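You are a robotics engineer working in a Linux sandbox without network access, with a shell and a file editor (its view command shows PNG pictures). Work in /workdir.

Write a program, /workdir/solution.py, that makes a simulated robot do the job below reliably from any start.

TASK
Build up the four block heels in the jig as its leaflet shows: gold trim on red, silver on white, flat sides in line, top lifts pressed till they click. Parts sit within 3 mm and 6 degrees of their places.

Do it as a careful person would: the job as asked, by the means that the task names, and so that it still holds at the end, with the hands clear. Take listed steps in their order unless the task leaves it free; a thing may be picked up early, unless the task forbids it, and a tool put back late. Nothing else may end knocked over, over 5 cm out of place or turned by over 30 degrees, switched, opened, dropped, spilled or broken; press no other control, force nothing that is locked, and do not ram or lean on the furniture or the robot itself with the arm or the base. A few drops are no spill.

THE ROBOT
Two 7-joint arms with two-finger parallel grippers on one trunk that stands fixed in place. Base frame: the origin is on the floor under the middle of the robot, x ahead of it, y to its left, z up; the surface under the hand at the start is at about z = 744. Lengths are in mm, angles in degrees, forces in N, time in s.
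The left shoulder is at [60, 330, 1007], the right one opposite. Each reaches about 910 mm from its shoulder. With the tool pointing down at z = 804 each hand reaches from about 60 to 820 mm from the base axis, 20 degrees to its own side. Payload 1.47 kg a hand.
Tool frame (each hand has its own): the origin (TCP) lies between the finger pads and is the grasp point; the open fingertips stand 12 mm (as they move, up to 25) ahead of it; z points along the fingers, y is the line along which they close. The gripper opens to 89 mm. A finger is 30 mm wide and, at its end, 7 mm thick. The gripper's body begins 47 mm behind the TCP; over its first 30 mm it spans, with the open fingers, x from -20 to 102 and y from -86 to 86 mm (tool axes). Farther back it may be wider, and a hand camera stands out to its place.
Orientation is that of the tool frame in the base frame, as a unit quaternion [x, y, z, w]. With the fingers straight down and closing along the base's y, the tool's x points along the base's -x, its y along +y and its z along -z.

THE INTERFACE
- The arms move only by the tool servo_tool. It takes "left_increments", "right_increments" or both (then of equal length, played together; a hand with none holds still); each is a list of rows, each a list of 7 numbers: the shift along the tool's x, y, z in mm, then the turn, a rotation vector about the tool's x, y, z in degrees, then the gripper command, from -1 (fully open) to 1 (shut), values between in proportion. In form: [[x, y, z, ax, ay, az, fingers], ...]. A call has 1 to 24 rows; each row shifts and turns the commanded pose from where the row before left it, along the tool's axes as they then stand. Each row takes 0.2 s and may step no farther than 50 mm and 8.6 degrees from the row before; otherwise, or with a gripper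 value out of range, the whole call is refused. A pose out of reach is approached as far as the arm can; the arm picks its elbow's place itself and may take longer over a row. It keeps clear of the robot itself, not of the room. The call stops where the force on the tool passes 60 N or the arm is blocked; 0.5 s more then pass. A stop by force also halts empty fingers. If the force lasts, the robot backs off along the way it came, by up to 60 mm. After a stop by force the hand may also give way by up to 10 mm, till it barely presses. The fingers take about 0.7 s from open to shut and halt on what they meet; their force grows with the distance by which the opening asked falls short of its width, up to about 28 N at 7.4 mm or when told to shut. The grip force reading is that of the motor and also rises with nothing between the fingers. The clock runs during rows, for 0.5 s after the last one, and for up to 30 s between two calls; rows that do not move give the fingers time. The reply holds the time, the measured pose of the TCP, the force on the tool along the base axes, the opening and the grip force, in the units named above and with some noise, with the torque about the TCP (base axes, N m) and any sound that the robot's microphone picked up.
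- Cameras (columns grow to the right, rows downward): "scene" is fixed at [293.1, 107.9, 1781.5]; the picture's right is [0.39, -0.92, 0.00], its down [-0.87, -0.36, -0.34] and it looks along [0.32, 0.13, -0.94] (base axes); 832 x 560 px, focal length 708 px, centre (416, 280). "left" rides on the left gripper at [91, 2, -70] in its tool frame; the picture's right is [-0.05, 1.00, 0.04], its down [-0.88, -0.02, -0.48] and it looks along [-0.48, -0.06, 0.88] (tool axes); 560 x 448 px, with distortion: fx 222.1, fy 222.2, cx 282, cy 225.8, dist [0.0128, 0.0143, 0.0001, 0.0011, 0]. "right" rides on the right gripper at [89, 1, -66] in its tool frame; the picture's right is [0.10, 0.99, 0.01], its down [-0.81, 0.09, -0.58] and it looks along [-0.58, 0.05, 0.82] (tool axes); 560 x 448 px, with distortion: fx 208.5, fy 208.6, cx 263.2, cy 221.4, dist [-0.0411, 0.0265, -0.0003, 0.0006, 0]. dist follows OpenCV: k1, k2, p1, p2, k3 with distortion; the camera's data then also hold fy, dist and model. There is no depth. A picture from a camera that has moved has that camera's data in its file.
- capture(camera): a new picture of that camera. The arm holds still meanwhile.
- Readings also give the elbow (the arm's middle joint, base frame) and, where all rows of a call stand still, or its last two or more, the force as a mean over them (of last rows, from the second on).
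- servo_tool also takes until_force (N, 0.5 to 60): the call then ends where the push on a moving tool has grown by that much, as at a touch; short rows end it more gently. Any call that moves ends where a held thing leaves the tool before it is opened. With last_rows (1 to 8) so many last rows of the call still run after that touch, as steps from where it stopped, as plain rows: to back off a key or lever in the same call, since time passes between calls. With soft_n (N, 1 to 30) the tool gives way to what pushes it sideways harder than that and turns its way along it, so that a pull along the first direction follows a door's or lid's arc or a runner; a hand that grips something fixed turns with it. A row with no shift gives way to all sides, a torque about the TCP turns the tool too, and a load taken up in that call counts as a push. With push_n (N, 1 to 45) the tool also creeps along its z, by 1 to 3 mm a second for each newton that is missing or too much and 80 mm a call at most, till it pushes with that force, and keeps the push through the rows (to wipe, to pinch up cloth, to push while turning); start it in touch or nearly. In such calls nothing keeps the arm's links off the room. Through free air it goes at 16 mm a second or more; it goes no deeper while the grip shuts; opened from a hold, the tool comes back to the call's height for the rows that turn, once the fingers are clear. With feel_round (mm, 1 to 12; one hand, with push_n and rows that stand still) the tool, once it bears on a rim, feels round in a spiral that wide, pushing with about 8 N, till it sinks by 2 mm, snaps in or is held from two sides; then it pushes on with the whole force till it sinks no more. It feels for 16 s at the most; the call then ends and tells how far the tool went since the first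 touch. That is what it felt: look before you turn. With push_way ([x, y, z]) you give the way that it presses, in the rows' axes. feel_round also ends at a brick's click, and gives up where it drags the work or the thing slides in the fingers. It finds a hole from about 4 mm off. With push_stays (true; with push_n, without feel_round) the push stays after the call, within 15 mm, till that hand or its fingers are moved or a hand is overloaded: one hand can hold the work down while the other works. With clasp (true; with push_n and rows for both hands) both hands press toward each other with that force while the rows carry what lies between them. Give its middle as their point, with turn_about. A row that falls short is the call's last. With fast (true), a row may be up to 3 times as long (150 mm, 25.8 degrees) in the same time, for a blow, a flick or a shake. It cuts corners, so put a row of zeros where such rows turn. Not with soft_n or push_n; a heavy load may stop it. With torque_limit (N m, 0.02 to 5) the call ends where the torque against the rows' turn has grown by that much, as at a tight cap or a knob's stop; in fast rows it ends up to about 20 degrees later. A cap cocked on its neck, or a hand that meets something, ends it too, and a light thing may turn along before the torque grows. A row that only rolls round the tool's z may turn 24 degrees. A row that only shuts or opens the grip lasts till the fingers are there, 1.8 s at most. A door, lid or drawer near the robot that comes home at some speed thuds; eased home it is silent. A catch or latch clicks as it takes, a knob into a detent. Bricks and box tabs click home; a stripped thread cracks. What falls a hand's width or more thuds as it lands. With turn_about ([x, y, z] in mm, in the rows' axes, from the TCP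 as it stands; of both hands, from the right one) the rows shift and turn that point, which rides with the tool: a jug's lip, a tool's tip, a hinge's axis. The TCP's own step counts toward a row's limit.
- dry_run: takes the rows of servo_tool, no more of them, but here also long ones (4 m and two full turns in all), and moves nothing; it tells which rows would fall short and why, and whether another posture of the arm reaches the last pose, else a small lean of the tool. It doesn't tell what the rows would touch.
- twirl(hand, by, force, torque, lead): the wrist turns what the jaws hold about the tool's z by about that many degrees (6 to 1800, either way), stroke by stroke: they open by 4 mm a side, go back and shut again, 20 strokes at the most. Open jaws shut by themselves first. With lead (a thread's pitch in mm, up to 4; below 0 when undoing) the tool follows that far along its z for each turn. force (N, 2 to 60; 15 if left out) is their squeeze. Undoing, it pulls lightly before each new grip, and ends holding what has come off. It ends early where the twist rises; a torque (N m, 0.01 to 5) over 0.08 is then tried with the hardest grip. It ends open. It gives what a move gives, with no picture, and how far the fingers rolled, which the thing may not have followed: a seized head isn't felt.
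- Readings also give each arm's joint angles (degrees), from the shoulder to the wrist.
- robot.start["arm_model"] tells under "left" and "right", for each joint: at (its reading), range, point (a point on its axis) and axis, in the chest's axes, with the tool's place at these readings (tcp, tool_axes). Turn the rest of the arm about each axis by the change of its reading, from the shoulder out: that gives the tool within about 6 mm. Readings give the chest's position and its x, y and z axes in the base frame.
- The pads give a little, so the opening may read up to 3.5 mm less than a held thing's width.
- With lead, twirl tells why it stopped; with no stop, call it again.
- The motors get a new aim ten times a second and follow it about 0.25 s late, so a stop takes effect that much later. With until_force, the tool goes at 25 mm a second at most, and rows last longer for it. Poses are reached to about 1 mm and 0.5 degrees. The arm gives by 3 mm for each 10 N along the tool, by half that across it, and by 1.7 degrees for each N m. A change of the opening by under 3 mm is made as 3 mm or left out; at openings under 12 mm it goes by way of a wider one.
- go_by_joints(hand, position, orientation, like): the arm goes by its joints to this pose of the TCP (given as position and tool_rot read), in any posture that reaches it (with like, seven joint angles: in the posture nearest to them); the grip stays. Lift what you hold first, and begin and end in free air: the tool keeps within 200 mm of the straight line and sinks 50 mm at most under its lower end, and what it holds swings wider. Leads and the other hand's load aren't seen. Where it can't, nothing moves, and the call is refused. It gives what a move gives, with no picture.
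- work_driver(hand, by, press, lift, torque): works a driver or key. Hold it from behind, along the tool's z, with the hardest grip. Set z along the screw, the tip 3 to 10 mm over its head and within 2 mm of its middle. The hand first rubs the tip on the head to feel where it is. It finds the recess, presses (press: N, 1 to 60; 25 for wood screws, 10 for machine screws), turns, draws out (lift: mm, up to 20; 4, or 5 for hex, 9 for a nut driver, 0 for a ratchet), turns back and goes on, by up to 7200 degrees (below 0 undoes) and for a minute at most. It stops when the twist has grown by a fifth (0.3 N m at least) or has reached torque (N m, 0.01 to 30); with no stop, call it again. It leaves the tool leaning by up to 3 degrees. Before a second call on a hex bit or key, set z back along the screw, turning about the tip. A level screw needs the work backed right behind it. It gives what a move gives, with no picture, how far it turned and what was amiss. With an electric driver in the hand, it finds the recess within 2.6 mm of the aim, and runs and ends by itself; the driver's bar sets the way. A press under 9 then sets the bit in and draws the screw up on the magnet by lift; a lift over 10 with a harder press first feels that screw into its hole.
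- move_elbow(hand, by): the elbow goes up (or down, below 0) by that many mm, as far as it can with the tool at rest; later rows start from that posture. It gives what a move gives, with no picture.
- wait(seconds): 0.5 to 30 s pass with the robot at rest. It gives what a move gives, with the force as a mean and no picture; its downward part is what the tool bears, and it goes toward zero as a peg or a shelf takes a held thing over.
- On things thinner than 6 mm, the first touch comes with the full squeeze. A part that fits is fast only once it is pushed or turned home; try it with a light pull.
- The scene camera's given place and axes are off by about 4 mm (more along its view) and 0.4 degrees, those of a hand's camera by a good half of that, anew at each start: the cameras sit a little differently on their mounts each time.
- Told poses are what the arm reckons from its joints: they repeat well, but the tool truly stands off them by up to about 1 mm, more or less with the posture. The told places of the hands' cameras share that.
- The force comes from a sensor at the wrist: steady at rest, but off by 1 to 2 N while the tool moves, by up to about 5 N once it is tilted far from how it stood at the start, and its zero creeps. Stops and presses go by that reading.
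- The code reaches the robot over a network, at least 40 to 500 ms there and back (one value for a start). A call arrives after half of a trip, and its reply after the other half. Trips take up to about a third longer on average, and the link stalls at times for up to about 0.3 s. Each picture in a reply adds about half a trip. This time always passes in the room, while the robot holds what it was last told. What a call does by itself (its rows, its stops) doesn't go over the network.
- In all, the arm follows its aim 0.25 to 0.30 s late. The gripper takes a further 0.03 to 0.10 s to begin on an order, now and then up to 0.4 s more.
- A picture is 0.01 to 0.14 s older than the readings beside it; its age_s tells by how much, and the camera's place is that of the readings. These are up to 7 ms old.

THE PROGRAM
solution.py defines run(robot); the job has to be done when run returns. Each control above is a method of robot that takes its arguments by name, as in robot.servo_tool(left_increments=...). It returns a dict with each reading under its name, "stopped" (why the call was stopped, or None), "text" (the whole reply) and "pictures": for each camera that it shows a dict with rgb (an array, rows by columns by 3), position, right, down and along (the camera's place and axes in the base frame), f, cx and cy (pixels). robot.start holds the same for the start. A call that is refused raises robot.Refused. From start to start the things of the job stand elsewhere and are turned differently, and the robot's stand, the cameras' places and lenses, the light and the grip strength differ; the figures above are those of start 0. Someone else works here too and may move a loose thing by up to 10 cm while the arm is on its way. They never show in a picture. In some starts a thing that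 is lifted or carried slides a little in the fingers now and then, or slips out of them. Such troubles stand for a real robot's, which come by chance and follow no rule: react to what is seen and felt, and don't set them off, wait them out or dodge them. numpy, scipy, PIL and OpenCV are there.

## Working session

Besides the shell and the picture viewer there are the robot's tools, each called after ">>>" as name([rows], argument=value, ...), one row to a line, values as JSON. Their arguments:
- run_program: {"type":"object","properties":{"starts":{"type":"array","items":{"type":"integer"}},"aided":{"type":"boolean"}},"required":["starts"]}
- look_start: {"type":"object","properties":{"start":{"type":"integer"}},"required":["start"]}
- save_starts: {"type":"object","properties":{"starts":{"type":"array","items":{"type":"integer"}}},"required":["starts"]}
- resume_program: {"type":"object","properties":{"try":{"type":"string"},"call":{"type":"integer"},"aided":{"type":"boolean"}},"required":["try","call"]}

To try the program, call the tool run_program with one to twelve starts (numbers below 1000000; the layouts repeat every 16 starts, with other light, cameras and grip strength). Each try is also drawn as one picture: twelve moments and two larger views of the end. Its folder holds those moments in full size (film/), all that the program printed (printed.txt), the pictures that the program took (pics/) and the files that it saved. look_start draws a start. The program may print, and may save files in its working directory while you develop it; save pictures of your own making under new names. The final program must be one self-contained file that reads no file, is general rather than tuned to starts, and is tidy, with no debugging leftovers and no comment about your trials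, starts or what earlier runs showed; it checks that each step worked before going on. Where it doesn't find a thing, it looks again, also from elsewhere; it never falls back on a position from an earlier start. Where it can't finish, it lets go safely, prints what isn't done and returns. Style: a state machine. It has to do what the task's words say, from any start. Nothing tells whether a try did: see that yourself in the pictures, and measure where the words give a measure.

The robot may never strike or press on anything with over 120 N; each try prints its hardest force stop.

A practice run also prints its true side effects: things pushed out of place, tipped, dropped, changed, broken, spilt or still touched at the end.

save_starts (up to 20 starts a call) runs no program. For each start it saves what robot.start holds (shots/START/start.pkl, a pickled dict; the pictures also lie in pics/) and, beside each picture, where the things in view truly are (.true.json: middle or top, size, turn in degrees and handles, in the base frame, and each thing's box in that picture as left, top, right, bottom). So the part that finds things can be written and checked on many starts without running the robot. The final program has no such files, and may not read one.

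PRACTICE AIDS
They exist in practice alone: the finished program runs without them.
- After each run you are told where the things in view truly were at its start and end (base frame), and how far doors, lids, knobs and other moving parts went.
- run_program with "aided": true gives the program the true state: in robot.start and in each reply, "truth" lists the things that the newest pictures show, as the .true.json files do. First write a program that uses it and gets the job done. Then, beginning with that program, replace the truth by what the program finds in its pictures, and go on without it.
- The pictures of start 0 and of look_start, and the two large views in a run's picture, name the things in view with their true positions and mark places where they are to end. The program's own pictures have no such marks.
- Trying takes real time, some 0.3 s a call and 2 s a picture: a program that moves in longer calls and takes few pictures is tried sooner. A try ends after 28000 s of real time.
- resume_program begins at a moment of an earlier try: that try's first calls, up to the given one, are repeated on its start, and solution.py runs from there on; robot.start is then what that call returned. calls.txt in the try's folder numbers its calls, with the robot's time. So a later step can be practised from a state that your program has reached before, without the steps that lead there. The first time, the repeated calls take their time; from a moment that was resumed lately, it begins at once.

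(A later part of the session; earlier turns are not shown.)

```bash
cd /workdir && cat src/25_parts.py src/30_fit.py
```

```text
# ---------------------------------------- the kit's measures, before scaling

JIG_THICKNESS = 11.9
NEST_PITCH = 69.87
PIN_X, PIN_Y, PIN_HEIGHT = -33.13, 147.5, 19.0
LABEL_X = (-58.9, -45.2)
KEEPER_LENGTH, KEEPER_WIDTH, KEEPER_HEIGHT = 318.7, 17.3, 12.6
HEEL_FOOT, HEEL_TOP, HEEL_HEIGHT, HEEL_BORE = 22.6, 16.75, 44.0, 4.45
TUBE_RADIUS, TUBE_BORE, TUBE_LENGTH = 3.75, 1.8, 34.7
TRIM_RADIUS, TRIM_HEIGHT = 16.55, 7.9
LIFT_HEIGHT, LIFT_PIN, LIFT_TILT = 7.9, 11.4, 36.5
TUBE_RACK, LIFT_RACK = (31.4, 126.7, 19.1), (26.0, 223.5, 17.5)
TUBE_PITCH, TUBE_OVER_BENCH, TUBE_TOP = 31.1, 39.3, 51.0


def jig_shape():
    shape = Shape(spacing=4)
    shape.add_body(rectangle(-59.6, 47.5, -169.2, 169.2, -JIG_THICKNESS),
                   rectangle(-58.9, 46.8, -168.5, 168.5, 0), ["high"])
    for y in np.arange(-1.5, 2) * NEST_PITCH:
        shape.add_mark(rectangle(*LABEL_X, y - 21.35, y + 21.35, 0), closed=False)
        inner, outer = (d_outline(12, r, 0, r, r - 0.3, 7.8, 9) + Y * y for r in (25.2, 30.35))
        shape.add_mark(np.vstack([outer, inner[::-1]]))
    for y in (-PIN_Y, PIN_Y):
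        shape.add_body(circle(3.65, 0, PIN_X, y), circle(3.65, PIN_HEIGHT - 1.5, PIN_X, y),
                       ["low", "side"])
        shape.add_mark(circle(2.3, PIN_HEIGHT, PIN_X, y, 10))
    return shape


def keeper_shape():
    shape = Shape(spacing=3)
    x, end, foot = KEEPER_WIDTH / 2, KEEPER_LENGTH / 2, 135.9
    for y0, y1, z, edges in ((-end, end, 3.4, "high"), (-foot, foot, 3.4, "low"),
                             (-end, -foot, 0, "low"), (foot, end, 0, "low")):
        shape.add_body(rectangle(-x, x, y0, y1, z), rectangle(-x, x, y0, y1, KEEPER_HEIGHT),
                       [edges])
    for y in (-PIN_Y, PIN_Y):
        shape.add_mark(circle(3.9, KEEPER_HEIGHT, 0, y))
    return shape


def heel_shape():
    foot = d_outline(22.75, 21.45, 0, HEEL_FOOT, 22.45, 0)
    top = d_outline(16.6, 15.9, 0, HEEL_TOP, HEEL_TOP, HEEL_HEIGHT)
    return Shape().add_body(foot, top).add_mark(circle(HEEL_BORE, HEEL_HEIGHT))


def tube_shape():
    shape = Shape().add_body(circle(TUBE_RADIUS, 0), circle(TUBE_RADIUS, TUBE_LENGTH))
    return shape.add_mark(circle(TUBE_BORE, TUBE_LENGTH, corners=12))


def trim_shape():
    low, high = (d_outline(TRIM_RADIUS, 15.8, 0, TRIM_RADIUS, TRIM_RADIUS, z)
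                 for z in (0, TRIM_HEIGHT))
    return Shape().add_body(low, high).add_mark(circle(4.95, TRIM_HEIGHT))


def lift_shape():
    low, high = (d_outline(16.5, 15.5, 0, 16.2, 16.2, z) for z in (0, LIFT_HEIGHT))
    pin = (circle(1.5, z, corners=12) for z in (-LIFT_PIN, 0))
    return Shape().add_body(low, high).add_body(*pin, [])




def rack_shape(width, length, height):
    low, high = (rectangle(-width / 2, width / 2, -length / 2, length / 2, z) for z in (0, height))
    return Shape(spacing=4).add_body(low, high, ["high"])


SHAPES = {"jig": jig_shape(), "tube rack": rack_shape(*TUBE_RACK),
          "lift rack": rack_shape(*LIFT_RACK), "heel": heel_shape(), "keeper": keeper_shape(),
          "tube": tube_shape(), "trim": trim_shape(), "lift": lift_shape()}
HEIGHTS = {"heel": HEEL_HEIGHT, "keeper": KEEPER_HEIGHT, "tube": TUBE_LENGTH,
           "trim": TRIM_HEIGHT, "lift": LIFT_HEIGHT}


class Thing:
    """A part or a fixture, where it was last seen."""

    def __init__(self, kind, scale, pose, colour=None):
        self.kind, self.pose, self.colour = kind, pose, colour
        self.shape = SHAPES[kind].scaled(scale)

    @property
    def place(self):
        return place_of(self.pose)

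    @property
    def body(self):
        return self.shape, self.pose
# ---------------------------------------------- fitting shapes to pictures

def edge_pixels(view, shape, pose, screens=()):
    """A shape's visible edge points: their indices, pixels and normals in the picture."""
    eye = view.eye
    seen = shape.edges_seen(carry(inverse(pose), eye), view.focal[0])
    points = carry(pose, shape.edges[seen, 0])
    pixels = view.project(points)
    run = view.project(points + shape.edges[seen, 1] @ pose[:3, :3].T) - pixels
    keep = view.shows(pixels)
    keep &= np.linalg.norm(run, axis=1) > 0.3 * view.focal[0] / norm(place_of(pose) - eye)
    for other, other_pose in screens:
        back = inverse(other_pose)
        keep &= ~other.hides(carry(back, points), carry(back, eye), margin=0.8)
    return seen[keep], pixels[keep], unit(run[keep, ::-1] * [1, -1])


def find_edges(view, pixels, normals, reach):
    """How far along its normal each point's edge lies, and how clear that edge is."""
    offsets = np.arange(-reach - 1.5, reach + 1.6, 0.5)
    line = pixels[:, None] + offsets[:, None] * normals[:, None]
    along = (normals[:, ::-1] * [1, -1])[:, None]
    profile = sum(sample(view.smooth, line + k * along) for k in (-1, 0, 1)) / 3
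    slope = np.linalg.norm(profile[:, 2:] - profile[:, :-2], axis=2)
    before, here, after = slope[:, :-2], slope[:, 1:-1], slope[:, 2:]
    offsets = offsets[2:-2]
    merit = np.sqrt(here) * np.exp(-0.5 * (offsets / reach) ** 2)
    merit *= (here >= before) & (here > after)
    rows, best = np.arange(len(pixels)), merit.argmax(1)
    before, here, after = before[rows, best], here[rows, best], after[rows, best]
    fine = 0.25 * (after - before) / np.maximum(2 * here - before - after, 1e-6)
    clearness = np.clip((here - 3) / 9, 0, 1) * (merit[rows, best] > 0)
    return offsets[best] + np.clip(fine, -0.5, 0.5), clearness


def adjust(sightings, values, leeway, reaches=(5, 3, 2, 2), screens=()):
    """Adjust values till the shapes' edges lie on the pictures' edges.

    sightings(values) lists (view, shape, pose); leeway tells how far each value may be
    off.  Returns the values, and for each sighting the share of its edges that matched.
    """
    first, leeway = np.array(values, float), np.asarray(leeway, float)
    values, shares = first.copy(), []
    for reach in reaches:
        matches = []
        for view, shape, pose in sightings(values):
            seen, pixels, normals = edge_pixels(view, shape, pose, screens)
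            matches.append((seen, pixels, normals, *find_edges(view, pixels, normals, reach)))

        def travel(trial):
            return np.concatenate([
                ((view.project(carry(pose, shape.edges[seen, 0])) - pixels) * normals).sum(1)
                for (view, shape, pose), (seen, pixels, normals, _, _)
                in zip(sightings(trial), matches)])

        slopes = np.column_stack([travel(values + step) / 1e-5 for step in np.diag(leeway) * 1e-5])
        wanted = np.concatenate([match[3] for match in matches])
        clearness = np.concatenate([match[4] for match in matches])
        step = np.zeros(len(values))
        for width in np.geomspace(reach, 0.25 * reach, 5):
            weights = clearness / (1 + ((wanted - slopes @ step) / width) ** 2) ** 2
            step = np.linalg.solve((slopes.T * weights) @ slopes + np.eye(len(values)),
                                   slopes.T @ (weights * wanted) - (values - first) / leeway)
        values += step * leeway
        matched = (np.abs(wanted - slopes @ step) < 1.0) * np.minimum(2 * clearness, 1)
        ends = np.cumsum([len(match[0]) for match in matches])[:-1]
        shares = [part.mean() if len(part) > 7 else np.nan for part in np.split(matched, ends)]
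    sightings(values)
    return values, np.array(shares)


def edge_scores(view, shape, pose, offsets, screens=()):
    """How much edge the picture has along a shape's edges, for each offset of the shape."""
    _, pixels, normals = edge_pixels(view, shape, pose, screens)
    moves = view.project(place_of(pose) + offsets) - view.project(place_of(pose))
    places, along = pixels + moves[:, None], normals[:, ::-1] * [1, -1]
    across, aside = (np.linalg.norm(sample(view.smooth, places + step)
                                    - sample(view.smooth, places - step), axis=-1)
                     for step in (0.8 * normals, 0.8 * along))
    faint = 4 + 0.1 * sample(view.light, places)
    return ((across - aside) / (across + aside + faint)).sum(1) / (len(pixels) + 5)


def refit(views, shape, pose, leeway, reaches=(4, 3, 2, 2), screens=(), axes=np.eye(4)):
    """A shape's pose fitted to pictures, and the share of its edges that matched.

    leeway holds three shifts and three turns, along and about the given axes.
    """
    frame = moved_to(axes, place_of(pose))

    def posed(values):
        return frame @ shift(*values[:3]) @ turn(values[3:]) @ inverse(frame) @ pose

    values, shares = adjust(lambda trial: [(view, shape, posed(trial)) for view in views],
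                            np.zeros(6), leeway, reaches, screens)
    shares = shares[np.isfinite(shares)]
    return posed(values), float(shares.mean()) if len(shares) else 0.0


def search(views, shape, poses, offsets, screens=()):
    """The poses, each at its best offset and with its score, the best first."""
    found = []
    for pose in poses:
        scores = np.mean([edge_scores(view, shape, pose, offsets, screens) for view in views], 0)
        found.append((scores.max(), shift(*offsets[scores.argmax()]) @ pose))
    return sorted(found, key=lambda item: -item[0])


def dark_spot(view, point, radius):
    """Where a hole lies near a point and level with it, and how dark it is against its rim."""
    spots = point + offsets_within(3.5, 0.15)
    inside, rim = (np.log(sample(view.light, view.project(spots[:, None] + pattern)) + 25)
                   for pattern in (offsets_within(0.8 * radius, radius / 4), circle(radius + 1.1, 0)))
    best = (rim.mean(1) - inside.mean(1)).argmax()
    return spots[best], np.percentile(rim[best], 15) - np.percentile(inside[best], 15)
```

```bash
cd /workdir && cat src/35_plan.py src/37_bench.py
```

```text
# ------------------------------------------------- the bench seen from above

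BENCH_LOW, BENCH_HIGH = np.array([180, -640]), np.array([1000, 920])
ROUGH_LEVEL, TALLEST = 744.0, 250


def level_grid(low, high, cell, z):
    xs, ys = (np.arange(a, b, cell) for a, b in zip(low[:2], high[:2]))
    return np.stack(np.meshgrid(xs, ys, z, indexing="ij"), -1)[:, :, 0]


def offsets_within(reach, step):
    grid = level_grid((-reach, -reach), (reach + step / 2,) * 2, step, 0.0).reshape(-1, 3)
    return grid[np.linalg.norm(grid, axis=1) < reach + step / 2]


def coarseness(view, points):
    """How coarsely a view shows level things at the points; infinite where it does not."""
    sight = view.eye - points
    return np.where(view.shows(view.project(points), 8),
                    (sight * sight).sum(-1) / np.maximum(sight[..., 2], 1), np.inf)


def best_views(views, point, count):
    ranked = sorted(views, key=lambda view: coarseness(view, point))
    return [view for view in ranked[:count] if np.isfinite(coarseness(view, point))]


def blend(views, grid, layer, sieve=np.asarray):
    """A picture layer laid over a grid and sieved: the median of each cell's three best views."""
    values = np.array([sieve(sample(layer(view), view.project(grid))) for view in views])
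    ranks = np.array([coarseness(view, grid) for view in views])
    order = np.argsort(ranks, 0)[:3]
    values, seen = np.take_along_axis(values, order, 0), np.isfinite(np.sort(ranks, 0)[:3])
    return np.median(np.where(seen, values, values[0]), 0) * seen[0]


def ring(image, radius):
    """Twelve values from a ring round each cell, the lowest first."""
    steps = np.round(circle(radius, 0, corners=12)[:, :2]).astype(int)
    return np.sort([np.roll(image, step, (0, 1)) for step in steps], 0)


def holes(shade):
    """How much each cell of 2 mm looks like the hole in a heel or a trim plate."""
    shade = cv2.blur(shade, (3, 3))
    return ring(shade, 5)[1] - shade


def blots(blackness):
    """How much each cell of 2 mm looks like the middle of a top lift."""
    blackness = cv2.blur(blackness, (3, 3))
    return np.minimum(ring(blackness, 4)[1], blackness) - ring(blackness, 14)[7]


def peaks(score, apart, count, least):
    """The grid indices of the highest peaks that lie some cells apart."""
    score, found = score.copy(), []
    while len(found) < count and score.max() > least:
        row, column = np.unravel_index(score.argmax(), score.shape)
        found.append((row, column))
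        cv2.circle(score, (int(column), int(row)), round(apart), least, -1)
    return found


def oblongs(image, grid, length, width, count):
    """The poses of the oblongs (long along y) that stand out most from their surroundings."""
    cell = grid[1, 0, 0] - grid[0, 0, 0]
    span = np.arange(-round(0.62 * length / cell), round(0.62 * length / cell) + 1) * cell
    offsets = np.stack(np.meshgrid(span, span, 0, indexing="ij"), -1)[:, :, 0]
    yaws, scores = np.arange(-90, 90, 2), []
    for yaw in yaws:
        outside = (np.abs(carry(turn(-Z * yaw), offsets))[..., :2] - (width / 2, length / 2)).max(2)
        inner, rim = np.clip(0.5 - outside / cell, 0, 1), 1.0 * (np.abs(outside - 14) < 10)
        scores.append(cv2.filter2D(image, -1, inner / inner.sum() - rim / rim.sum(),
                                   borderType=cv2.BORDER_REPLICATE))
    best, turns = np.max(scores, 0), yaws[np.argmax(scores, 0)]
    return [upright(grid[at], turns[at]) for at in peaks(best, 0.4 * length / cell, count, 0.2)]


def cells_of(points):
    """The indices of points in a map of the bench with cells of a millimetre."""
    cells = np.clip(np.round(points[..., :2]), BENCH_LOW, BENCH_HIGH - 1) - BENCH_LOW
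    return tuple(np.moveaxis(cells.astype(int), -1, 0))


def heights_of(things, level):
    """A map of how high the things stand above the bench."""
    heights = np.zeros(BENCH_HIGH - BENCH_LOW, np.uint8)
    for thing in things:
        corners = carry(thing.pose, thing.shape.corners)
        feet = level_grid(np.floor(corners.min(0)), corners.max(0), 1, level).reshape(-1, 3)
        tops = thing.shape.exits(*(carry(inverse(thing.pose), feet + Z * z) for z in (0, TALLEST)))
        heights[cells_of(feet)] = np.maximum(heights[cells_of(feet)], np.round(tops * TALLEST))
    return heights


class Relief:
    """What stands on the bench, for telling how much room the hand has."""

    MARGINS = np.array([-1, 0, 1, 2, 3, 5, 8, 12, 18, 26, 36])

    def __init__(self, heights, level):
        self.level = level
        layers = itertools.accumulate(np.diff(self.MARGINS[1:]), grown, initial=heights)
        self.layers = np.stack(list(layers), -1)

    def room(self, points):
        """How far a cloud of points is from anything as high as they are; -1 if inside it."""
        free = self.layers[cells_of(points)] < points[..., 2:] - self.level
        return self.MARGINS[free.all(-2).sum(-1)]


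# ------------------------------------------------------ what is on the bench

SURE_SCORE, SURE_SHARE = 0.34, 0.66
COUNTS = {"tube rack": 1, "lift rack": 1, "keeper": 1, "heel": 4, "tube": 4, "trim": 4, "lift": 4}
TRIM_FOR = {"red": "gold", "white": "silver"}


def tints_at(views, points):
    """The median tint at some points in each view that shows them without glare."""
    tints = [np.zeros(2)]
    for view in views:
        pixels = view.project(points)
        usable = view.shows(pixels) & (sample(view.smooth, pixels).min(1) < 235)
        if usable.sum() > 2:
            tints.append(np.median(sample(view.tint, pixels[usable]), 0))
    return np.array(tints)


class Bench:
    """What the robot knows of the jig, the parts and the other things."""

    def __init__(self):
        self.scale, self.level = 1.0, ROUGH_LEVEL
        self.jig, self.labels, self.things = None, [], []
        self.top = np.ones(BENCH_HIGH - BENCH_LOW, np.uint8)
        self.carved = self.clutter = self.top * TALLEST

    def relief(self, without=None):
        things = [thing for thing in self.things if thing is not without]
        return Relief(np.maximum(self.clutter, heights_of(things, self.level)), self.level)

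    def screens(self, thing):
        """The bodies that may hide some of a thing."""
        span = np.abs(thing.shape.corners).max()
        return [other.body for other in self.things if other is not thing and norm(
            other.place - thing.place) < span + np.abs(other.shape.corners).max() + 50]

    def nest(self, number):
        return self.jig.pose @ shift(y=(1.5 - number) * NEST_PITCH * self.scale)

    def set_jig(self, values):
        self.scale, self.level = values[4], values[2] - JIG_THICKNESS * values[4]
        self.jig = Thing("jig", self.scale, upright(values[:3], values[3]))
        self.things = [self.jig]

    def find_jig(self, views):
        grid = level_grid(BENCH_LOW, BENCH_HIGH, 4, self.level + JIG_THICKNESS / 2)
        grey = blend(views, grid, lambda view: (1 - view.mat) * (np.abs(view.blueness) < 0.35))
        offsets = np.vstack([offsets_within(15, 2.5) + Z * z for z in range(-20, 25, 4)])
        found = []
        for plate, scale in itertools.product(oblongs(grey, grid, 350, 110, 2),
                                              np.arange(0.9, 1.16, 0.05)):
            near = best_views(views, place_of(plate), 3)
            poses = [plate @ turn(Z * yaw) @ shift(6) for yaw in (-2, 0, 2, 178, 180, 182)]
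            if len(near) > 1:
                score, pose = search(near, SHAPES["jig"].scaled(scale), poses, offsets)[0]
                found.append((score, [*place_of(pose), yaw_of(pose), scale]))
        if not found or max(found)[0] < 0.28:
            raise Trouble("the jig is not in sight")
        self.set_jig(max(found)[1])

    def calibrate(self, views, mount_errors):
        """Fit the jig's place and size together with how the cameras sit on their mounts."""
        def sightings(values):
            self.set_jig(values)
            for error, part in zip(mount_errors, values[5:].reshape(-1, 6)):
                error[:] = part
            return [(view, *self.jig.body) for view in views]

        adjust(sightings, [*self.jig.place, yaw_of(self.jig.pose), self.scale,
                           *np.ravel(mount_errors)],
               [6, 6, 12, 1, 0.03] + [2, 2, 3, 0.25, 0.25, 0.25] * 2, (7, 5, 4, 3, 2, 2))

    def read_labels(self, views):
        """The labels of the red nests are red."""
        rim = [(x, y, 0) for x in np.linspace(LABEL_X[0] + 2, LABEL_X[1] - 2, 4) for y in (-18, 18)]
        redness = [-tints_at(views, carry(self.nest(number), np.array(rim) * self.scale))[:, 0].min()
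                   for number in range(4)]
        self.labels = ["red" if red > np.median(redness) else "white" for red in redness]

    def carve(self, views):
        """Map the bench top and how high things may stand: it is free where the mat shows through."""
        grid = level_grid(BENCH_LOW + 1.5, BENCH_HIGH, 4, self.level)
        heights = np.full(grid.shape[:2], TALLEST, np.uint8)
        for height in (0, 1, 6, 12, 18, 25, 32, 40, 50, 60, 75, 90, 110, 130, 150, 175, 200):
            points, shown, bare = grid[heights == TALLEST] + Z * height, 0, 0
            for view in views:
                pixels = view.project(points)
                shown = shown + view.shows(pixels)
                bare = bare + (view.shows(pixels) & (sample(view.mat, pixels) > 0.5))
            free = (bare > 1) | ((bare > 0) & (shown < 4) & (height > 0))
            heights[heights == TALLEST] = np.where(free, height, TALLEST)
        self.carved = np.kron(heights, np.ones((4, 4), np.uint8))
        mat = cv2.findNonZero(grown(np.uint8(self.carved == 0), -10))
        self.top = cv2.fillConvexPoly(np.zeros_like(self.carved), cv2.convexHull(mat), 1)
        self.map_clutter()

    def map_clutter(self):
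        """Map what stands there besides the known things; the wide ones are leaning leaflets."""
        heights = self.carved
        heights[(self.top == 0) | (grown(heights_of(self.things, self.level), 5) > 0)] = 0
        leaflets = grown(grown(np.uint8(heights > 40), -50), 75) > 0
        slopes = np.where(leaflets, 2 * np.cumsum(leaflets & (heights > 0), 0), TALLEST)
        tall = grown(grown(np.uint8((heights > 100) & ~leaflets), -6), 26)
        heights = grown(grown(np.uint8(np.minimum(heights, slopes)), -9), 11)
        self.clutter = np.maximum(heights, tall * TALLEST)

    def find_oblong(self, kind, views, layer):
        """The best match of a long thing among the oblongs of its colour."""
        shape = SHAPES[kind].scaled(self.scale)
        width, length, height = np.ptp(shape.corners, axis=0)
        grid = level_grid(BENCH_LOW, BENCH_HIGH, 4, self.level + height)
        image = blend(views, grid, lambda view: np.float32(layer(view))) * self.top[cells_of(grid)]
        matches = [self.match(kind, views, [pose @ upright(-Z * height, yaw) for yaw in range(-2, 3)], 8)
                   for pose in oblongs(image, grid, length, width, 3)]
        return [match for match in matches if match]

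    def match(self, kind, views, poses, reach):
        """The score and the thing that fit the pictures best near some poses, if any does."""
        thing = Thing(kind, self.scale, poses[0])
        views, screens = best_views(views, thing.place, 5), self.screens(thing)
        if len(views) < 2:
            return None
        rocking = 3 if kind == "lift" else 0.1
        fits = [refit(views, thing.shape, pose, (3, 3, 0.5, rocking, rocking, 10), (3, 2, 2), screens)
                for _, pose in search(views[:4], thing.shape, poses, offsets_within(reach, 1.5))[:5]]
        fits = [pose for pose, share in fits if share > SURE_SHARE]
        for score, thing.pose in search(views, thing.shape, fits, np.zeros((1, 3)), screens)[:1]:
            thing.colour = self.colour_of(thing, views)
            return (score, thing) if score > SURE_SCORE else None

    def colour_of(self, thing, views):
        if thing.kind == "heel":
            flank = carry(thing.pose, circle(HEEL_TOP * self.scale, HEEL_HEIGHT / 4))
            return "red" if tints_at(views, flank)[:, 0].min() < -0.45 else "white"
        if thing.kind == "trim":
            face = carry(thing.pose, circle(11, TRIM_HEIGHT) * self.scale)
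            return "gold" if tints_at(views, face)[:, 1].max() > 0.25 else "silver"
        return None

    def rests(self, kind):
        """The ways in which a part lies at the origin, grouped by the height of its top."""
        if kind != "lift":
            return [(HEIGHTS[kind], [np.eye(4)])]
        tilted = [shift(z=9.5 * self.scale) @ turn(LIFT_TILT * carry(turn(Z * way), Y))
                  for way in (180, 93, -93, 45, -45, 0)]
        return [(15.0, tilted), (LIFT_RACK[2] + LIFT_HEIGHT, [shift(z=LIFT_RACK[2] * self.scale)])]

    def find_round(self, kind, views):
        """The matches of a heel or a trim plate at dark holes, or of a lift at black spots."""
        matches = []
        for height, rests in self.rests(kind):
            grid = level_grid(BENCH_LOW, BENCH_HIGH, 2, self.level + height * self.scale)
            if kind == "lift":
                marks, reach = blend(views, grid, lambda view: view.blackness, blots), 8
            else:
                marks, reach = blend(views, grid, lambda view: view.shade, holes), 4
            marks *= self.top[cells_of(grid)] * (grown(self.clutter, -30)[cells_of(grid)] == 0)
            for at in peaks(marks * self.vacant(grid), 12, 24, 0.2):
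                poses = [upright((*grid[at][:2], self.level), yaw) @ shift(*-5 * rest[:2, 2]) @ rest
                         for yaw in range(0, 360, 15) for rest in rests]
                matches.append(self.match(kind, views, poses, reach))
        return [match for match in matches if match]

    def find(self, kind, views):
        """Add the best matches of a kind, and those near the jig first, till all are known."""
        if kind == "keeper":
            matches = self.find_oblong(kind, views, lambda view: view.blueness > 0.3)
        elif "rack" in kind:
            matches = self.find_oblong(kind, views, lambda view: (view.blueness < -0.3) & (
                np.abs(view.tint[..., 0] + 0.36) < 0.24))
        elif kind == "tube":
            matches = self.find_tubes(views)
        else:
            matches = self.find_round(kind, views)
        matches.sort(key=lambda match: norm(match[1].place - self.jig.place) / 3000 - match[0])
        for _, thing in matches:
            if self.vacant(thing.place) and len(self.all_of(kind)) < COUNTS[kind]:
                self.things.append(thing)
        self.map_clutter()

    def find_tubes(self, views):
        """The tubes in their rack; an empty hole shows only from near by."""
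        matches = []
        for rack, hole in itertools.product(self.all_of("tube rack"), np.arange(-1.5, 2)):
            top = carry(rack.pose, self.scale * np.array([0, hole * TUBE_PITCH, TUBE_OVER_BENCH]))
            near = [view for view in views if coarseness(view, top) < 0.9 * view.focal[0]]
            if not near or any(self.tube_mouth(view, top) is not None for view in near):
                foot = top - Z * TUBE_LENGTH * self.scale
                matches.append((SURE_SCORE, Thing("tube", self.scale, moved_to(rack.pose, foot))))
        return matches

    def tube_mouth(self, view, point):
        """Where the top of an upright tube is seen near a point; None if it is not."""
        spot, contrast = dark_spot(view, point, (TUBE_BORE + 0.3) * self.scale)
        return spot if contrast > 0.3 else None

    def vacant(self, points):
        """Whether no part is known to lie at the points."""
        places = [thing.place[:2] for thing in self.things if COUNTS.get(thing.kind) == 4]
        return np.all([np.linalg.norm(points[..., :2] - place, axis=-1) > 24 for place in places], 0)

    def all_of(self, kind):
        return [thing for thing in self.things if thing.kind == kind]

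    def see_again(self, thing, views, reach=6, yaws=(0, -8, 8)):
        """Bring a thing's pose up to date; tells whether it is still about where it was."""
        if thing.kind == "tube" and tilt_of(thing.pose) < 15:
            top = carry(thing.pose, Z * TUBE_LENGTH * self.scale)
            mouths = [self.tube_mouth(view, top) for view in views]
            mouths = [mouth for mouth in mouths if mouth is not None]
            thing.pose = shift(*np.mean(mouths or [top], 0) - top) @ thing.pose
            note("seen", thing, thing.pose, len(mouths), views[-1])
            return bool(mouths)
        screens = self.screens(thing)
        poses = [moved_to(turn(Z * yaw) @ thing.pose, thing.place) for yaw in yaws]
        _, pose = search(views, thing.shape, poses, offsets_within(reach, 0.75), screens)[0]
        rocking = 2 if tilt_of(pose) > 15 else 0.05
        leeway = 1.5, 1.5, 0.05 + rocking / 20, rocking, rocking, 5
        pose, share = refit(views, thing.shape, pose, leeway, (3, 2, 2), screens)
        note("seen", thing, pose, share, views[-1])
        if share > 0.52:
            thing.pose = pose
        return share > 0.52
```

```bash
cd /workdir && cat src/40_arm.py src/50_grasp.py
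```

```text
# ------------------------------------------------------------------- arms

TOOL_DOWN = np.diag([1.0, -1.0, -1.0, 1.0])
WIDEST_SWING = 70, 90, 180, 90, 110, 90, 150
JOINT_POINTS = 75 * unit(box_points([((-1, 1),) * 3], 0.7))


class Arm:
    """One arm with its gripper and camera; readings is shared by both arms."""

    def __init__(self, robot, side, readings):
        self.robot, self.side, self.readings = robot, side, readings
        self.model = robot.start["arm_model"][side]
        self.chest = np.array(robot.start["chest position"])
        points, axes, tool = self.chain(np.zeros(7))
        self.shoulder, self.sense = points[1], np.sign(axes[0][2])
        self.upper_arm, self.forearm = (points[3] - points[1])[::2], (points[5] - points[3])[::2]
        self.wrist_offset, self.hand_length = np.abs(place_of(tool) - points[5])[::2]
        self.mount_error = np.zeros(6)
        self.camera = inverse(self.pose) @ View(robot.start["pictures"][side], np.zeros(6)).pose
        self.aim, self.grip, self.tare = self.pose, -1.0, np.zeros(3)
        self.hold, self.clicked = None, False

    @property
    def pose(self):
        pose = shift(*self.readings[self.side + "_position"])
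        pose[:3, :3] = Rotation.from_quat(self.readings[self.side + "_tool_rot"]).as_matrix()
        return pose

    @property
    def gap(self):
        return self.readings[self.side + "_finger_gap"]

    @property
    def force(self):
        return self.readings[self.side + "_force"] - self.tare

    @property
    def joints(self):
        return np.array(self.readings[self.side + "_joint angles"])

    def chain(self, joints):
        """The joints' points and axes, and the tool's pose, at these joint angles."""
        motion, points, axes = shift(*self.chest), [], []
        for angle, at, point, axis in zip(joints, *map(self.model.get, ("at", "point", "axis"))):
            points.append(carry(motion, point))
            axes.append(motion[:3, :3] @ axis)
            pivot = shift(*point)
            motion = motion @ pivot @ turn(unit(axis) * (angle - at)) @ inverse(pivot)
        tool = shift(*self.model["tcp"])
        tool[:3, :3] = np.transpose(self.model["tool_axes"])
        return np.array(points), np.array(axes), motion @ tool

    def posture(self, pose):
        """Elbow-up joint angles for a pose, and how much farther the arm could stretch."""
        down = pose[:3, 2]
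        neck = place_of(pose) - self.hand_length * down - self.shoulder
        upper, fore = norm(self.upper_arm), norm(self.forearm)
        along = unit(neck * [1, 1, 0])
        for _ in range(8):
            outward = unit(along - down * (along @ down))
            wrist = neck - self.wrist_offset * outward
            span, swing = norm(wrist), math.atan2(wrist[1], wrist[0])
            slope = math.acos(wrist[2] / span)
            near, far = (math.acos(max(-1, min(1, (a * a + span * span - b * b) / (2 * a * span))))
                         for a, b in ((upper, fore), (fore, upper)))
            shoulder = slope - near - math.atan2(*self.upper_arm)
            pitch = slope + far - math.atan2(*self.forearm)
            along = np.array([math.sin(pitch) * math.cos(swing),
                              math.sin(pitch) * math.sin(swing), math.cos(pitch)])
        across = np.array([-math.sin(swing), math.cos(swing), 0])
        hinge = unit(np.cross(along, down))
        roll = math.atan2(np.cross(across, hinge) @ along, across @ hinge)
        spin = math.atan2(-outward @ pose[:3, 1], outward @ pose[:3, 0])
        joints = np.degrees([swing, shoulder, 0, pitch - shoulder, roll,
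                             math.acos(along @ down), spin])
        joints[::2] *= self.sense
        steady = angle_between(outward, np.cross(down, hinge)) < 2
        return joints, upper + fore - span if steady else -1.0

    def reaches(self, pose, spare=14):
        joints, stretch = self.posture(pose)
        return (stretch > spare and abs(joints[6]) < 168 and abs(joints[4]) < 100
                and 14 < joints[5] < 150 and joints[3] < 160)

    def bulk(self, pose, gap):
        """Points all over the hand, the wrist and the forearm with the tool at a pose."""
        points, axes, _ = self.chain(self.posture(pose)[0])
        back = axes[4] * np.sign(axes[4] @ (points[3] - points[5]))
        hand = hand_points(round(gap), tuple(place_of(self.camera)))
        return np.vstack([carry(pose, hand)]
                         + [points[5] + length * back + JOINT_POINTS for length in (0, 110, 220)])

    def azimuth(self, point):
        return bearing(point[:2] - self.shoulder[:2])

    def call(self, control, **arguments):
        reply = getattr(self.robot, control)(**arguments)
        self.readings.update(reply)
        self.clicked |= bool(re.search("heard:.*(snap|click)", reply["text"]))
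        return reply

    def rows(self, rows, **options):
        rows = [[*map(float, row), self.grip] for row in rows]
        return self.call("servo_tool", **{self.side + "_increments": rows}, **options)

    def swing(self, pose, halvings=3):
        """Go to a pose by the joints, with the elbow up; a wide or refused swing is halved."""
        joints = self.posture(pose)[0]
        if np.all(np.abs(joints - self.joints) < WIDEST_SWING):
            try:
                return self.swing_once(pose, joints)
            except self.robot.Refused:
                pass
        if not halvings:
            raise Trouble(f"the {self.side} arm finds no way")
        self.swing(self.chain((self.joints + joints) / 2)[2], halvings - 1)
        return self.swing(pose, halvings - 1)

    def swing_once(self, pose, joints):
        reply = self.call("go_by_joints", hand=self.side, position=place_of(pose).tolist(),
                          orientation=Rotation.from_matrix(pose[:3, :3]).as_quat().tolist(),
                          like=joints.tolist())
        if reply["stopped"] or norm(place_of(self.pose - pose)) > 8:
            self.aim = self.pose
            raise Trouble(f"the {self.side} arm was stopped on its way")
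        self.aim, self.tare = pose, self.tare + self.force

    def slide(self, pose, stride=30.0, pause=0, **options):
        """Go to a pose along a straight line; returns the last reply."""
        start = self.aim
        way, twist = place_of(pose) - place_of(start), turn_of(inverse(start) @ pose)
        count = max(1, math.ceil(norm(way) / stride), math.ceil(norm(twist) / 7))
        rows = [[*(way / count) @ (start @ turn(twist * k / count))[:3, :3], *twist / count]
                for k in range(count)] + [[0] * 6] * pause
        self.aim = pose
        for first in range(0, len(rows), 24):
            reply = self.rows(rows[first:first + 24], **options)
            if reply["stopped"]:
                gone = (place_of(self.pose) - place_of(start)) @ unit(way)
                self.aim = moved_to(start, place_of(start) + gone * unit(way))
                if norm(twist) > 0.5 or norm(place_of(self.aim) - place_of(self.pose)) > 3:
                    self.aim = self.pose
                break
        return reply

    def nudge(self, way, **options):
        return self.slide(shift(*way) @ self.aim, **options)

    def close_in(self, pose, heights):
        """Come down to a pose by stages, making up for each miss; False if it meets something."""
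        for height in heights:
            if self.slide(shift(z=height) @ pose, 4, until_force=5)["stopped"]:
                return False
            miss, twist = place_of(self.pose - self.aim), turn_of(inverse(self.aim) @ self.pose)
            self.aim = shift(*miss[:2] / 2) @ self.aim @ turn(twist / 2)
        return True

    def sink_to(self, z, stride=1.5):
        """Go straight down to a height, or till the tool touches."""
        self.nudge(Z * (z - self.aim[2, 3]), stride=stride, until_force=4)

    def press(self, force):
        """Press straight down till it clicks or the force is reached.

        A pressing arm strains outward, so each step draws it in by what the wrist feels.
        """
        inward, clicked = unit((self.shoulder - place_of(self.pose)) * (1, 1, 0)), self.clicked
        start = self.aim
        for _ in range(30):
            self.nudge(-2.5 * Z + 0.7 * inward + 0.12 * self.force * (1, 1, 0), pause=1)
            if self.clicked != clicked or self.force[2] > force or place_of(start - self.pose)[2] > 8:
                break
        self.slide(start, 4)

    def feel_round(self, width, force):
        """Feel round on a rim for the way down."""
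        self.rows([[0] * 6] * 2, push_n=force, feel_round=width,
                  push_way=(-Z @ self.aim[:3, :3]).tolist())
        self.ease()

    def ease(self):
        """Give way till the tool hardly bears on anything."""
        for _ in range(12):
            self.aim = self.pose
            if norm(self.force) < 1.8:
                break
            self.nudge(self.force * (0.15, 0.15, 0.35), stride=4, pause=1)

    def open_to(self, gap):
        self.grip = float(np.clip(1 - 2 * gap / FULL_GAP, -1, 1))
        return self.rows([[0] * 6] * 2)

    def picture(self):
        view = View(self.robot.capture(camera=self.side)["pictures"][self.side], self.mount_error)
        view.mask_hand(view.told @ inverse(self.camera), self.gap)
        return view




# ---------------------------------------------------------- choosing grasps

LEANS = (0, 8, -8, 16, -16, 25, -25, LIFT_TILT, -LIFT_TILT)


@dataclasses.dataclass
class Grasp:
    """The tool's pose in a part's frame, with the part's width and the opening for it."""

    tool: np.ndarray
    width: float
    opening: float
    cost: float
    exact: bool = True


def pinch(point, yaw, lean, width, inset=7.0):
    """The tool's pose with the edge of its fingertips through a point.

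    When the tool leans, the point lies inset from the fingertips' lower corner.
    """
    aside = np.sign(lean) * (FINGER_HALF_WIDTH - inset)
    return upright(point, yaw) @ turn(-Y * lean) @ shift(aside, 0, tip_reach(width)) @ TOOL_DOWN


def grasps_of(kind, scale):
    """The ways of holding a part; one that is not exact only serves to put it elsewhere."""
    if kind == "tube":
        width, top = 2 * TUBE_RADIUS * scale, TUBE_LENGTH * scale
        return [Grasp(pinch(Z * (top - 13 + abs(lean) / 9), yaw, lean, width, 13), width, 21,
                      abs(lean) / 20) for yaw in range(0, 360, 20) for lean in LEANS[:6]]
    if kind == "keeper":
        width = KEEPER_WIDTH * scale
        return [Grasp(shift(0, gap * NEST_PITCH * scale, 5 + abs(roll) / 6) @ turn(Y * roll)
                      @ pinch((0, 0, 0), yaw, 0, width), width, width + spare,
                      1.5 * abs(gap) + abs(roll) / 4 + 4 / spare, roll == 0)
                for yaw, gap, roll, spare in itertools.product(
                    (90, -90), (0, 1, -1), (0, 6, -6, 12, -12, 18, -18), (12, 6))]
    width = 2 * scale * {"heel": 19.0, "trim": TRIM_RADIUS, "lift": 16.2}[kind]
    grasps = []
    for yaw, lean, spare in itertools.product((0, 90, 180, 270), LEANS, (14, 7)):
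        height = {"heel": 26 * scale, "trim": 1.8 + abs(lean) / 8.5, "lift": 1.8}[kind]
        if kind != "trim" or height < 5:
            grasps.append(Grasp(pinch(Z * height, yaw, lean, width), width, width + spare,
                                abs(lean) / (10 if kind == "trim" else 25) + 4 / spare))
        if kind == "lift":
            grasps.append(Grasp(pinch(Z * 4.5, yaw, lean, width, 3), width, width + spare,
                                abs(lean) / 25 + 4 / spare + 2))
    if kind == "lift":
        grasps += [Grasp(pinch(Z * 2, yaw, lean, width, FINGER_HALF_WIDTH), width, width + 12, 2,
                         False) for yaw in (0, 90, 180, 270) for lean in (48, -48, 60, -60, 72, -72)]
    return grasps


def strain(arm, tool, gaps, relief, least=1):
    """How awkward a pose of the tool is; infinite where it is out of reach or has no room."""
    if not (arm.reaches(tool) and arm.reaches(shift(z=60) @ tool, 8)):
        return math.inf
    room = min(relief.room(arm.bulk(tool, gap)) for gap in gaps)
    if room < least:
        return math.inf
    joints, stretch = arm.posture(tool)
    return (4 / max(room, 0.5) + (180 - tilt_of(tool)) / 40 + (joints[6] / 170) ** 2
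            + 12 / stretch)


class Planner:
    """Finds the arm, the grasp and the way of getting one part to where it belongs."""

    def __init__(self, bench, arms, part, seat):
        self.bench, self.part, self.seat = bench, part, seat
        self.relief = bench.relief(without=part)
        self.holds = list(itertools.product(arms, grasps_of(part.kind, bench.scale)))

    def lying_cost(self, arm, grasp, pose, least=1):
        return grasp.cost + strain(arm, pose @ grasp.tool, (grasp.opening, grasp.width),
                                   self.relief, least)

    def seating(self, arm, grasp):
        """The cost and the pose of the easiest way round in which the part can be seated."""
        step = {"tube": 30, "keeper": 180}.get(self.part.kind, 360)
        above = shift(z={"keeper": 45, "tube": 15, "lift": 8}.get(self.part.kind, 1))
        seats = [self.seat @ turn(Z * yaw) for yaw in range(0, 360, step)]
        costs = [1.5 * strain(arm, above @ seat @ grasp.tool, [grasp.width + 8], self.relief)
                 if grasp.exact else math.inf for seat in seats]
        return min(costs), seats[np.argmin(costs)]

    def stopovers(self):
        """Poses in which the part could lie freely on the mat, the handiest first."""
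        rest = moved_to(self.part.pose, Z * (self.part.place[2] - self.bench.level))
        if self.part.kind == "lift" and tilt_of(rest) < 15:
            rest = self.bench.rests("lift")[0][1][0]
        spots = level_grid(BENCH_LOW, BENCH_HIGH, 15, self.bench.level).reshape(-1, 3)
        spots = spots[grown(self.bench.top, -60)[cells_of(spots)] > 0]
        detours = sum(np.linalg.norm(spots - end, axis=1)
                      for end in (self.part.place, place_of(self.seat)))
        outline = carry(rest, self.part.shape.edges[::3, 0]) * [1, 1, 0] + 3 * Z
        found = []
        for yaw in range(0, 360, 10 if self.part.kind == "keeper" else 30):
            rooms = self.relief.room(spots[:, None] + carry(turn(Z * yaw), outline))
            found += [(detour / 200 + 30 / room, upright(spot, yaw) @ rest)
                      for spot, detour, room in zip(spots, detours, rooms) if room >= 12]
        return sorted(found, key=lambda item: item[0])

    def resting_place(self, arm, grasp):
        """Where the arm can lay the part down as it holds it."""
        poses = (pose for _, pose in self.stopovers()
                 if math.isfinite(self.lying_cost(arm, grasp, pose, 5)))
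        return next(poses, self.part.pose)

    def best(self):
        """The arm, the grasp and the pose to bring the part to, and whether that is its seat."""
        picks = np.array([self.lying_cost(*hold, self.part.pose) for hold in self.holds])
        if not np.isfinite(picks).any():
            return None
        placings, seats = zip(*(self.seating(*hold) for hold in self.holds))
        first = np.argmin(picks + placings)
        least, plan = picks[first] + placings[first], (*self.holds[first], seats[first], True)
        if least < picks.min() + min(placings) + 6 or self.part.kind == "tube":
            return plan if math.isfinite(least) else None
        seconds = np.argsort([cost + grasp.cost for cost, (_, grasp) in zip(placings, self.holds)])
        for cost, pose in self.stopovers()[:3000]:
            if cost + 6 + picks.min() + min(placings) > least:
                break
            onward = min(self.lying_cost(*self.holds[k], pose, 3) + placings[k] for k in seconds[:6])
            for k in np.argsort(picks)[:3] if math.isfinite(onward) else ():
                total = cost + picks[k] + self.lying_cost(*self.holds[k], pose) + onward
                if total < least:
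                    least, plan = total, (*self.holds[k], pose, False)
        return plan if math.isfinite(least) else None
```

```bash
cd /workdir && cat src/60_move.py
```

```text
# ------------------------------------------------- moving about and looking

class Hands:
    """Both arms: one works over the bench while the other waits at its side."""

    def __init__(self, robot, bench):
        readings = dict(robot.start)
        self.arms = [Arm(robot, side, readings) for side in ("left", "right")]
        self.bench = bench

    def way_is_clear(self, arm, stops, relief, load):
        def room(pose):
            points = np.vstack([arm.bulk(pose, arm.gap), carry(pose, load)])
            return relief.room(points - 12 * Z)

        needed = min(18, room(stops[0]) - 4, room(stops[-1]) - 4)
        postures = [arm.joints] + [arm.posture(stop)[0] for stop in stops[1:]]
        return all(room(arm.chain(joints)[2]) >= max(needed, 0)
                   for start, end in zip(postures, postures[1:])
                   for joints in np.linspace(start, end, 3 + int(np.abs(end - start).max() / 2))[1:-1])

    def raised(self, arm, pose, height, load):
        """The pose with all of the hand over a height, drawn in as far as the reach asks."""
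        lowest = np.vstack([arm.bulk(pose, arm.gap), carry(pose, load)])[:, 2].min()
        pose = shift(z=max(0, self.bench.level + height - lowest)) @ pose
        for _ in range(20):
            if arm.posture(pose)[1] < 8:
                pose = shift(*10 * unit((arm.shoulder - place_of(pose))[:2])) @ pose
        return pose

    def travel(self, arm, pose, held=None):
        """Bring a hand to a pose by the lowest clear way."""
        relief = self.bench.relief(without=held)
        load = carry(arm.hold, held.shape.edges[::2, 0]) if held else np.zeros((1, 3))
        for height in (0, 70, 100, 140, 200, TALLEST + 25):
            stops = [arm.pose] + [self.raised(arm, end, height, load) for end in (arm.pose, pose)]
            stops = [stop for stop, then in zip(stops[1:], stops[2:] + [pose])
                     if min(norm(place_of(stop - other)) for other in (then, stops[0])) > 5]
            if self.way_is_clear(arm, [arm.pose, *stops, pose], relief, load):
                break
        for stop in stops + [pose]:
            arm.swing(stop)

    def park(self, arm):
        side = np.sign(arm.shoulder[1])
        pose = upright(arm.shoulder + (90, 350 * side, 75), 75 * side) @ TOOL_DOWN
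        if norm(place_of(arm.pose - pose)) > 30:
            self.travel(arm, pose)

    def go(self, arm, pose, held=None):
        for other in self.arms:
            if other is not arm:
                self.park(other)
        self.travel(arm, pose, held)

    def nearest(self, point):
        """The arm that gets at a point best; the one that is out already has a lead."""
        return min(self.arms, key=lambda arm: norm(point - arm.shoulder)
                   + 0.15 * norm(point - place_of(arm.pose)))

    def look(self, arm, point, distance, spin=0, lean=0, held=None):
        """A picture of a point, from as near the wished side as the arm can get."""
        relief = self.bench.relief(without=held)
        changes = itertools.product((0, 40, 80, 130, 190), range(-lean, 45 - lean, 5), (0, 25, -25, 50, -50))
        for farther, leaner, turned in sorted(changes, key=lambda c: np.abs(c) @ (1, 3, 2)):
            pose = (upright(point, arm.azimuth(point)) @ turn(-Y * (lean + leaner))
                    @ turn(Z * (spin + turned)) @ shift(z=distance + farther) @ TOOL_DOWN)
            if arm.reaches(pose) and relief.room(arm.bulk(pose, arm.gap) - 25 * Z) >= 26:
                self.go(arm, pose, held)
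                return arm.picture()
        raise Trouble(f"the {arm.side} hand cannot look at {np.round(point)}")

    def survey(self, aside):
        """Pictures of the whole bench, from over everything that stands on it."""
        views = []
        for arm, columns in zip(self.arms, ((160, 400, 640), (-320, -80))):
            for k, y in enumerate(columns):
                for x in (450, 740)[::(-1) ** k]:
                    eye = np.array([x, y]) - aside
                    pose = turn(Z * arm.azimuth(eye)) @ turn(-Y * 24) @ TOOL_DOWN
                    point = *(eye - place_of(pose @ arm.camera)[:2]), ROUGH_LEVEL + TALLEST + 40
                    self.go(arm, moved_to(pose, point))
                    views.append(arm.picture())
        return views
```

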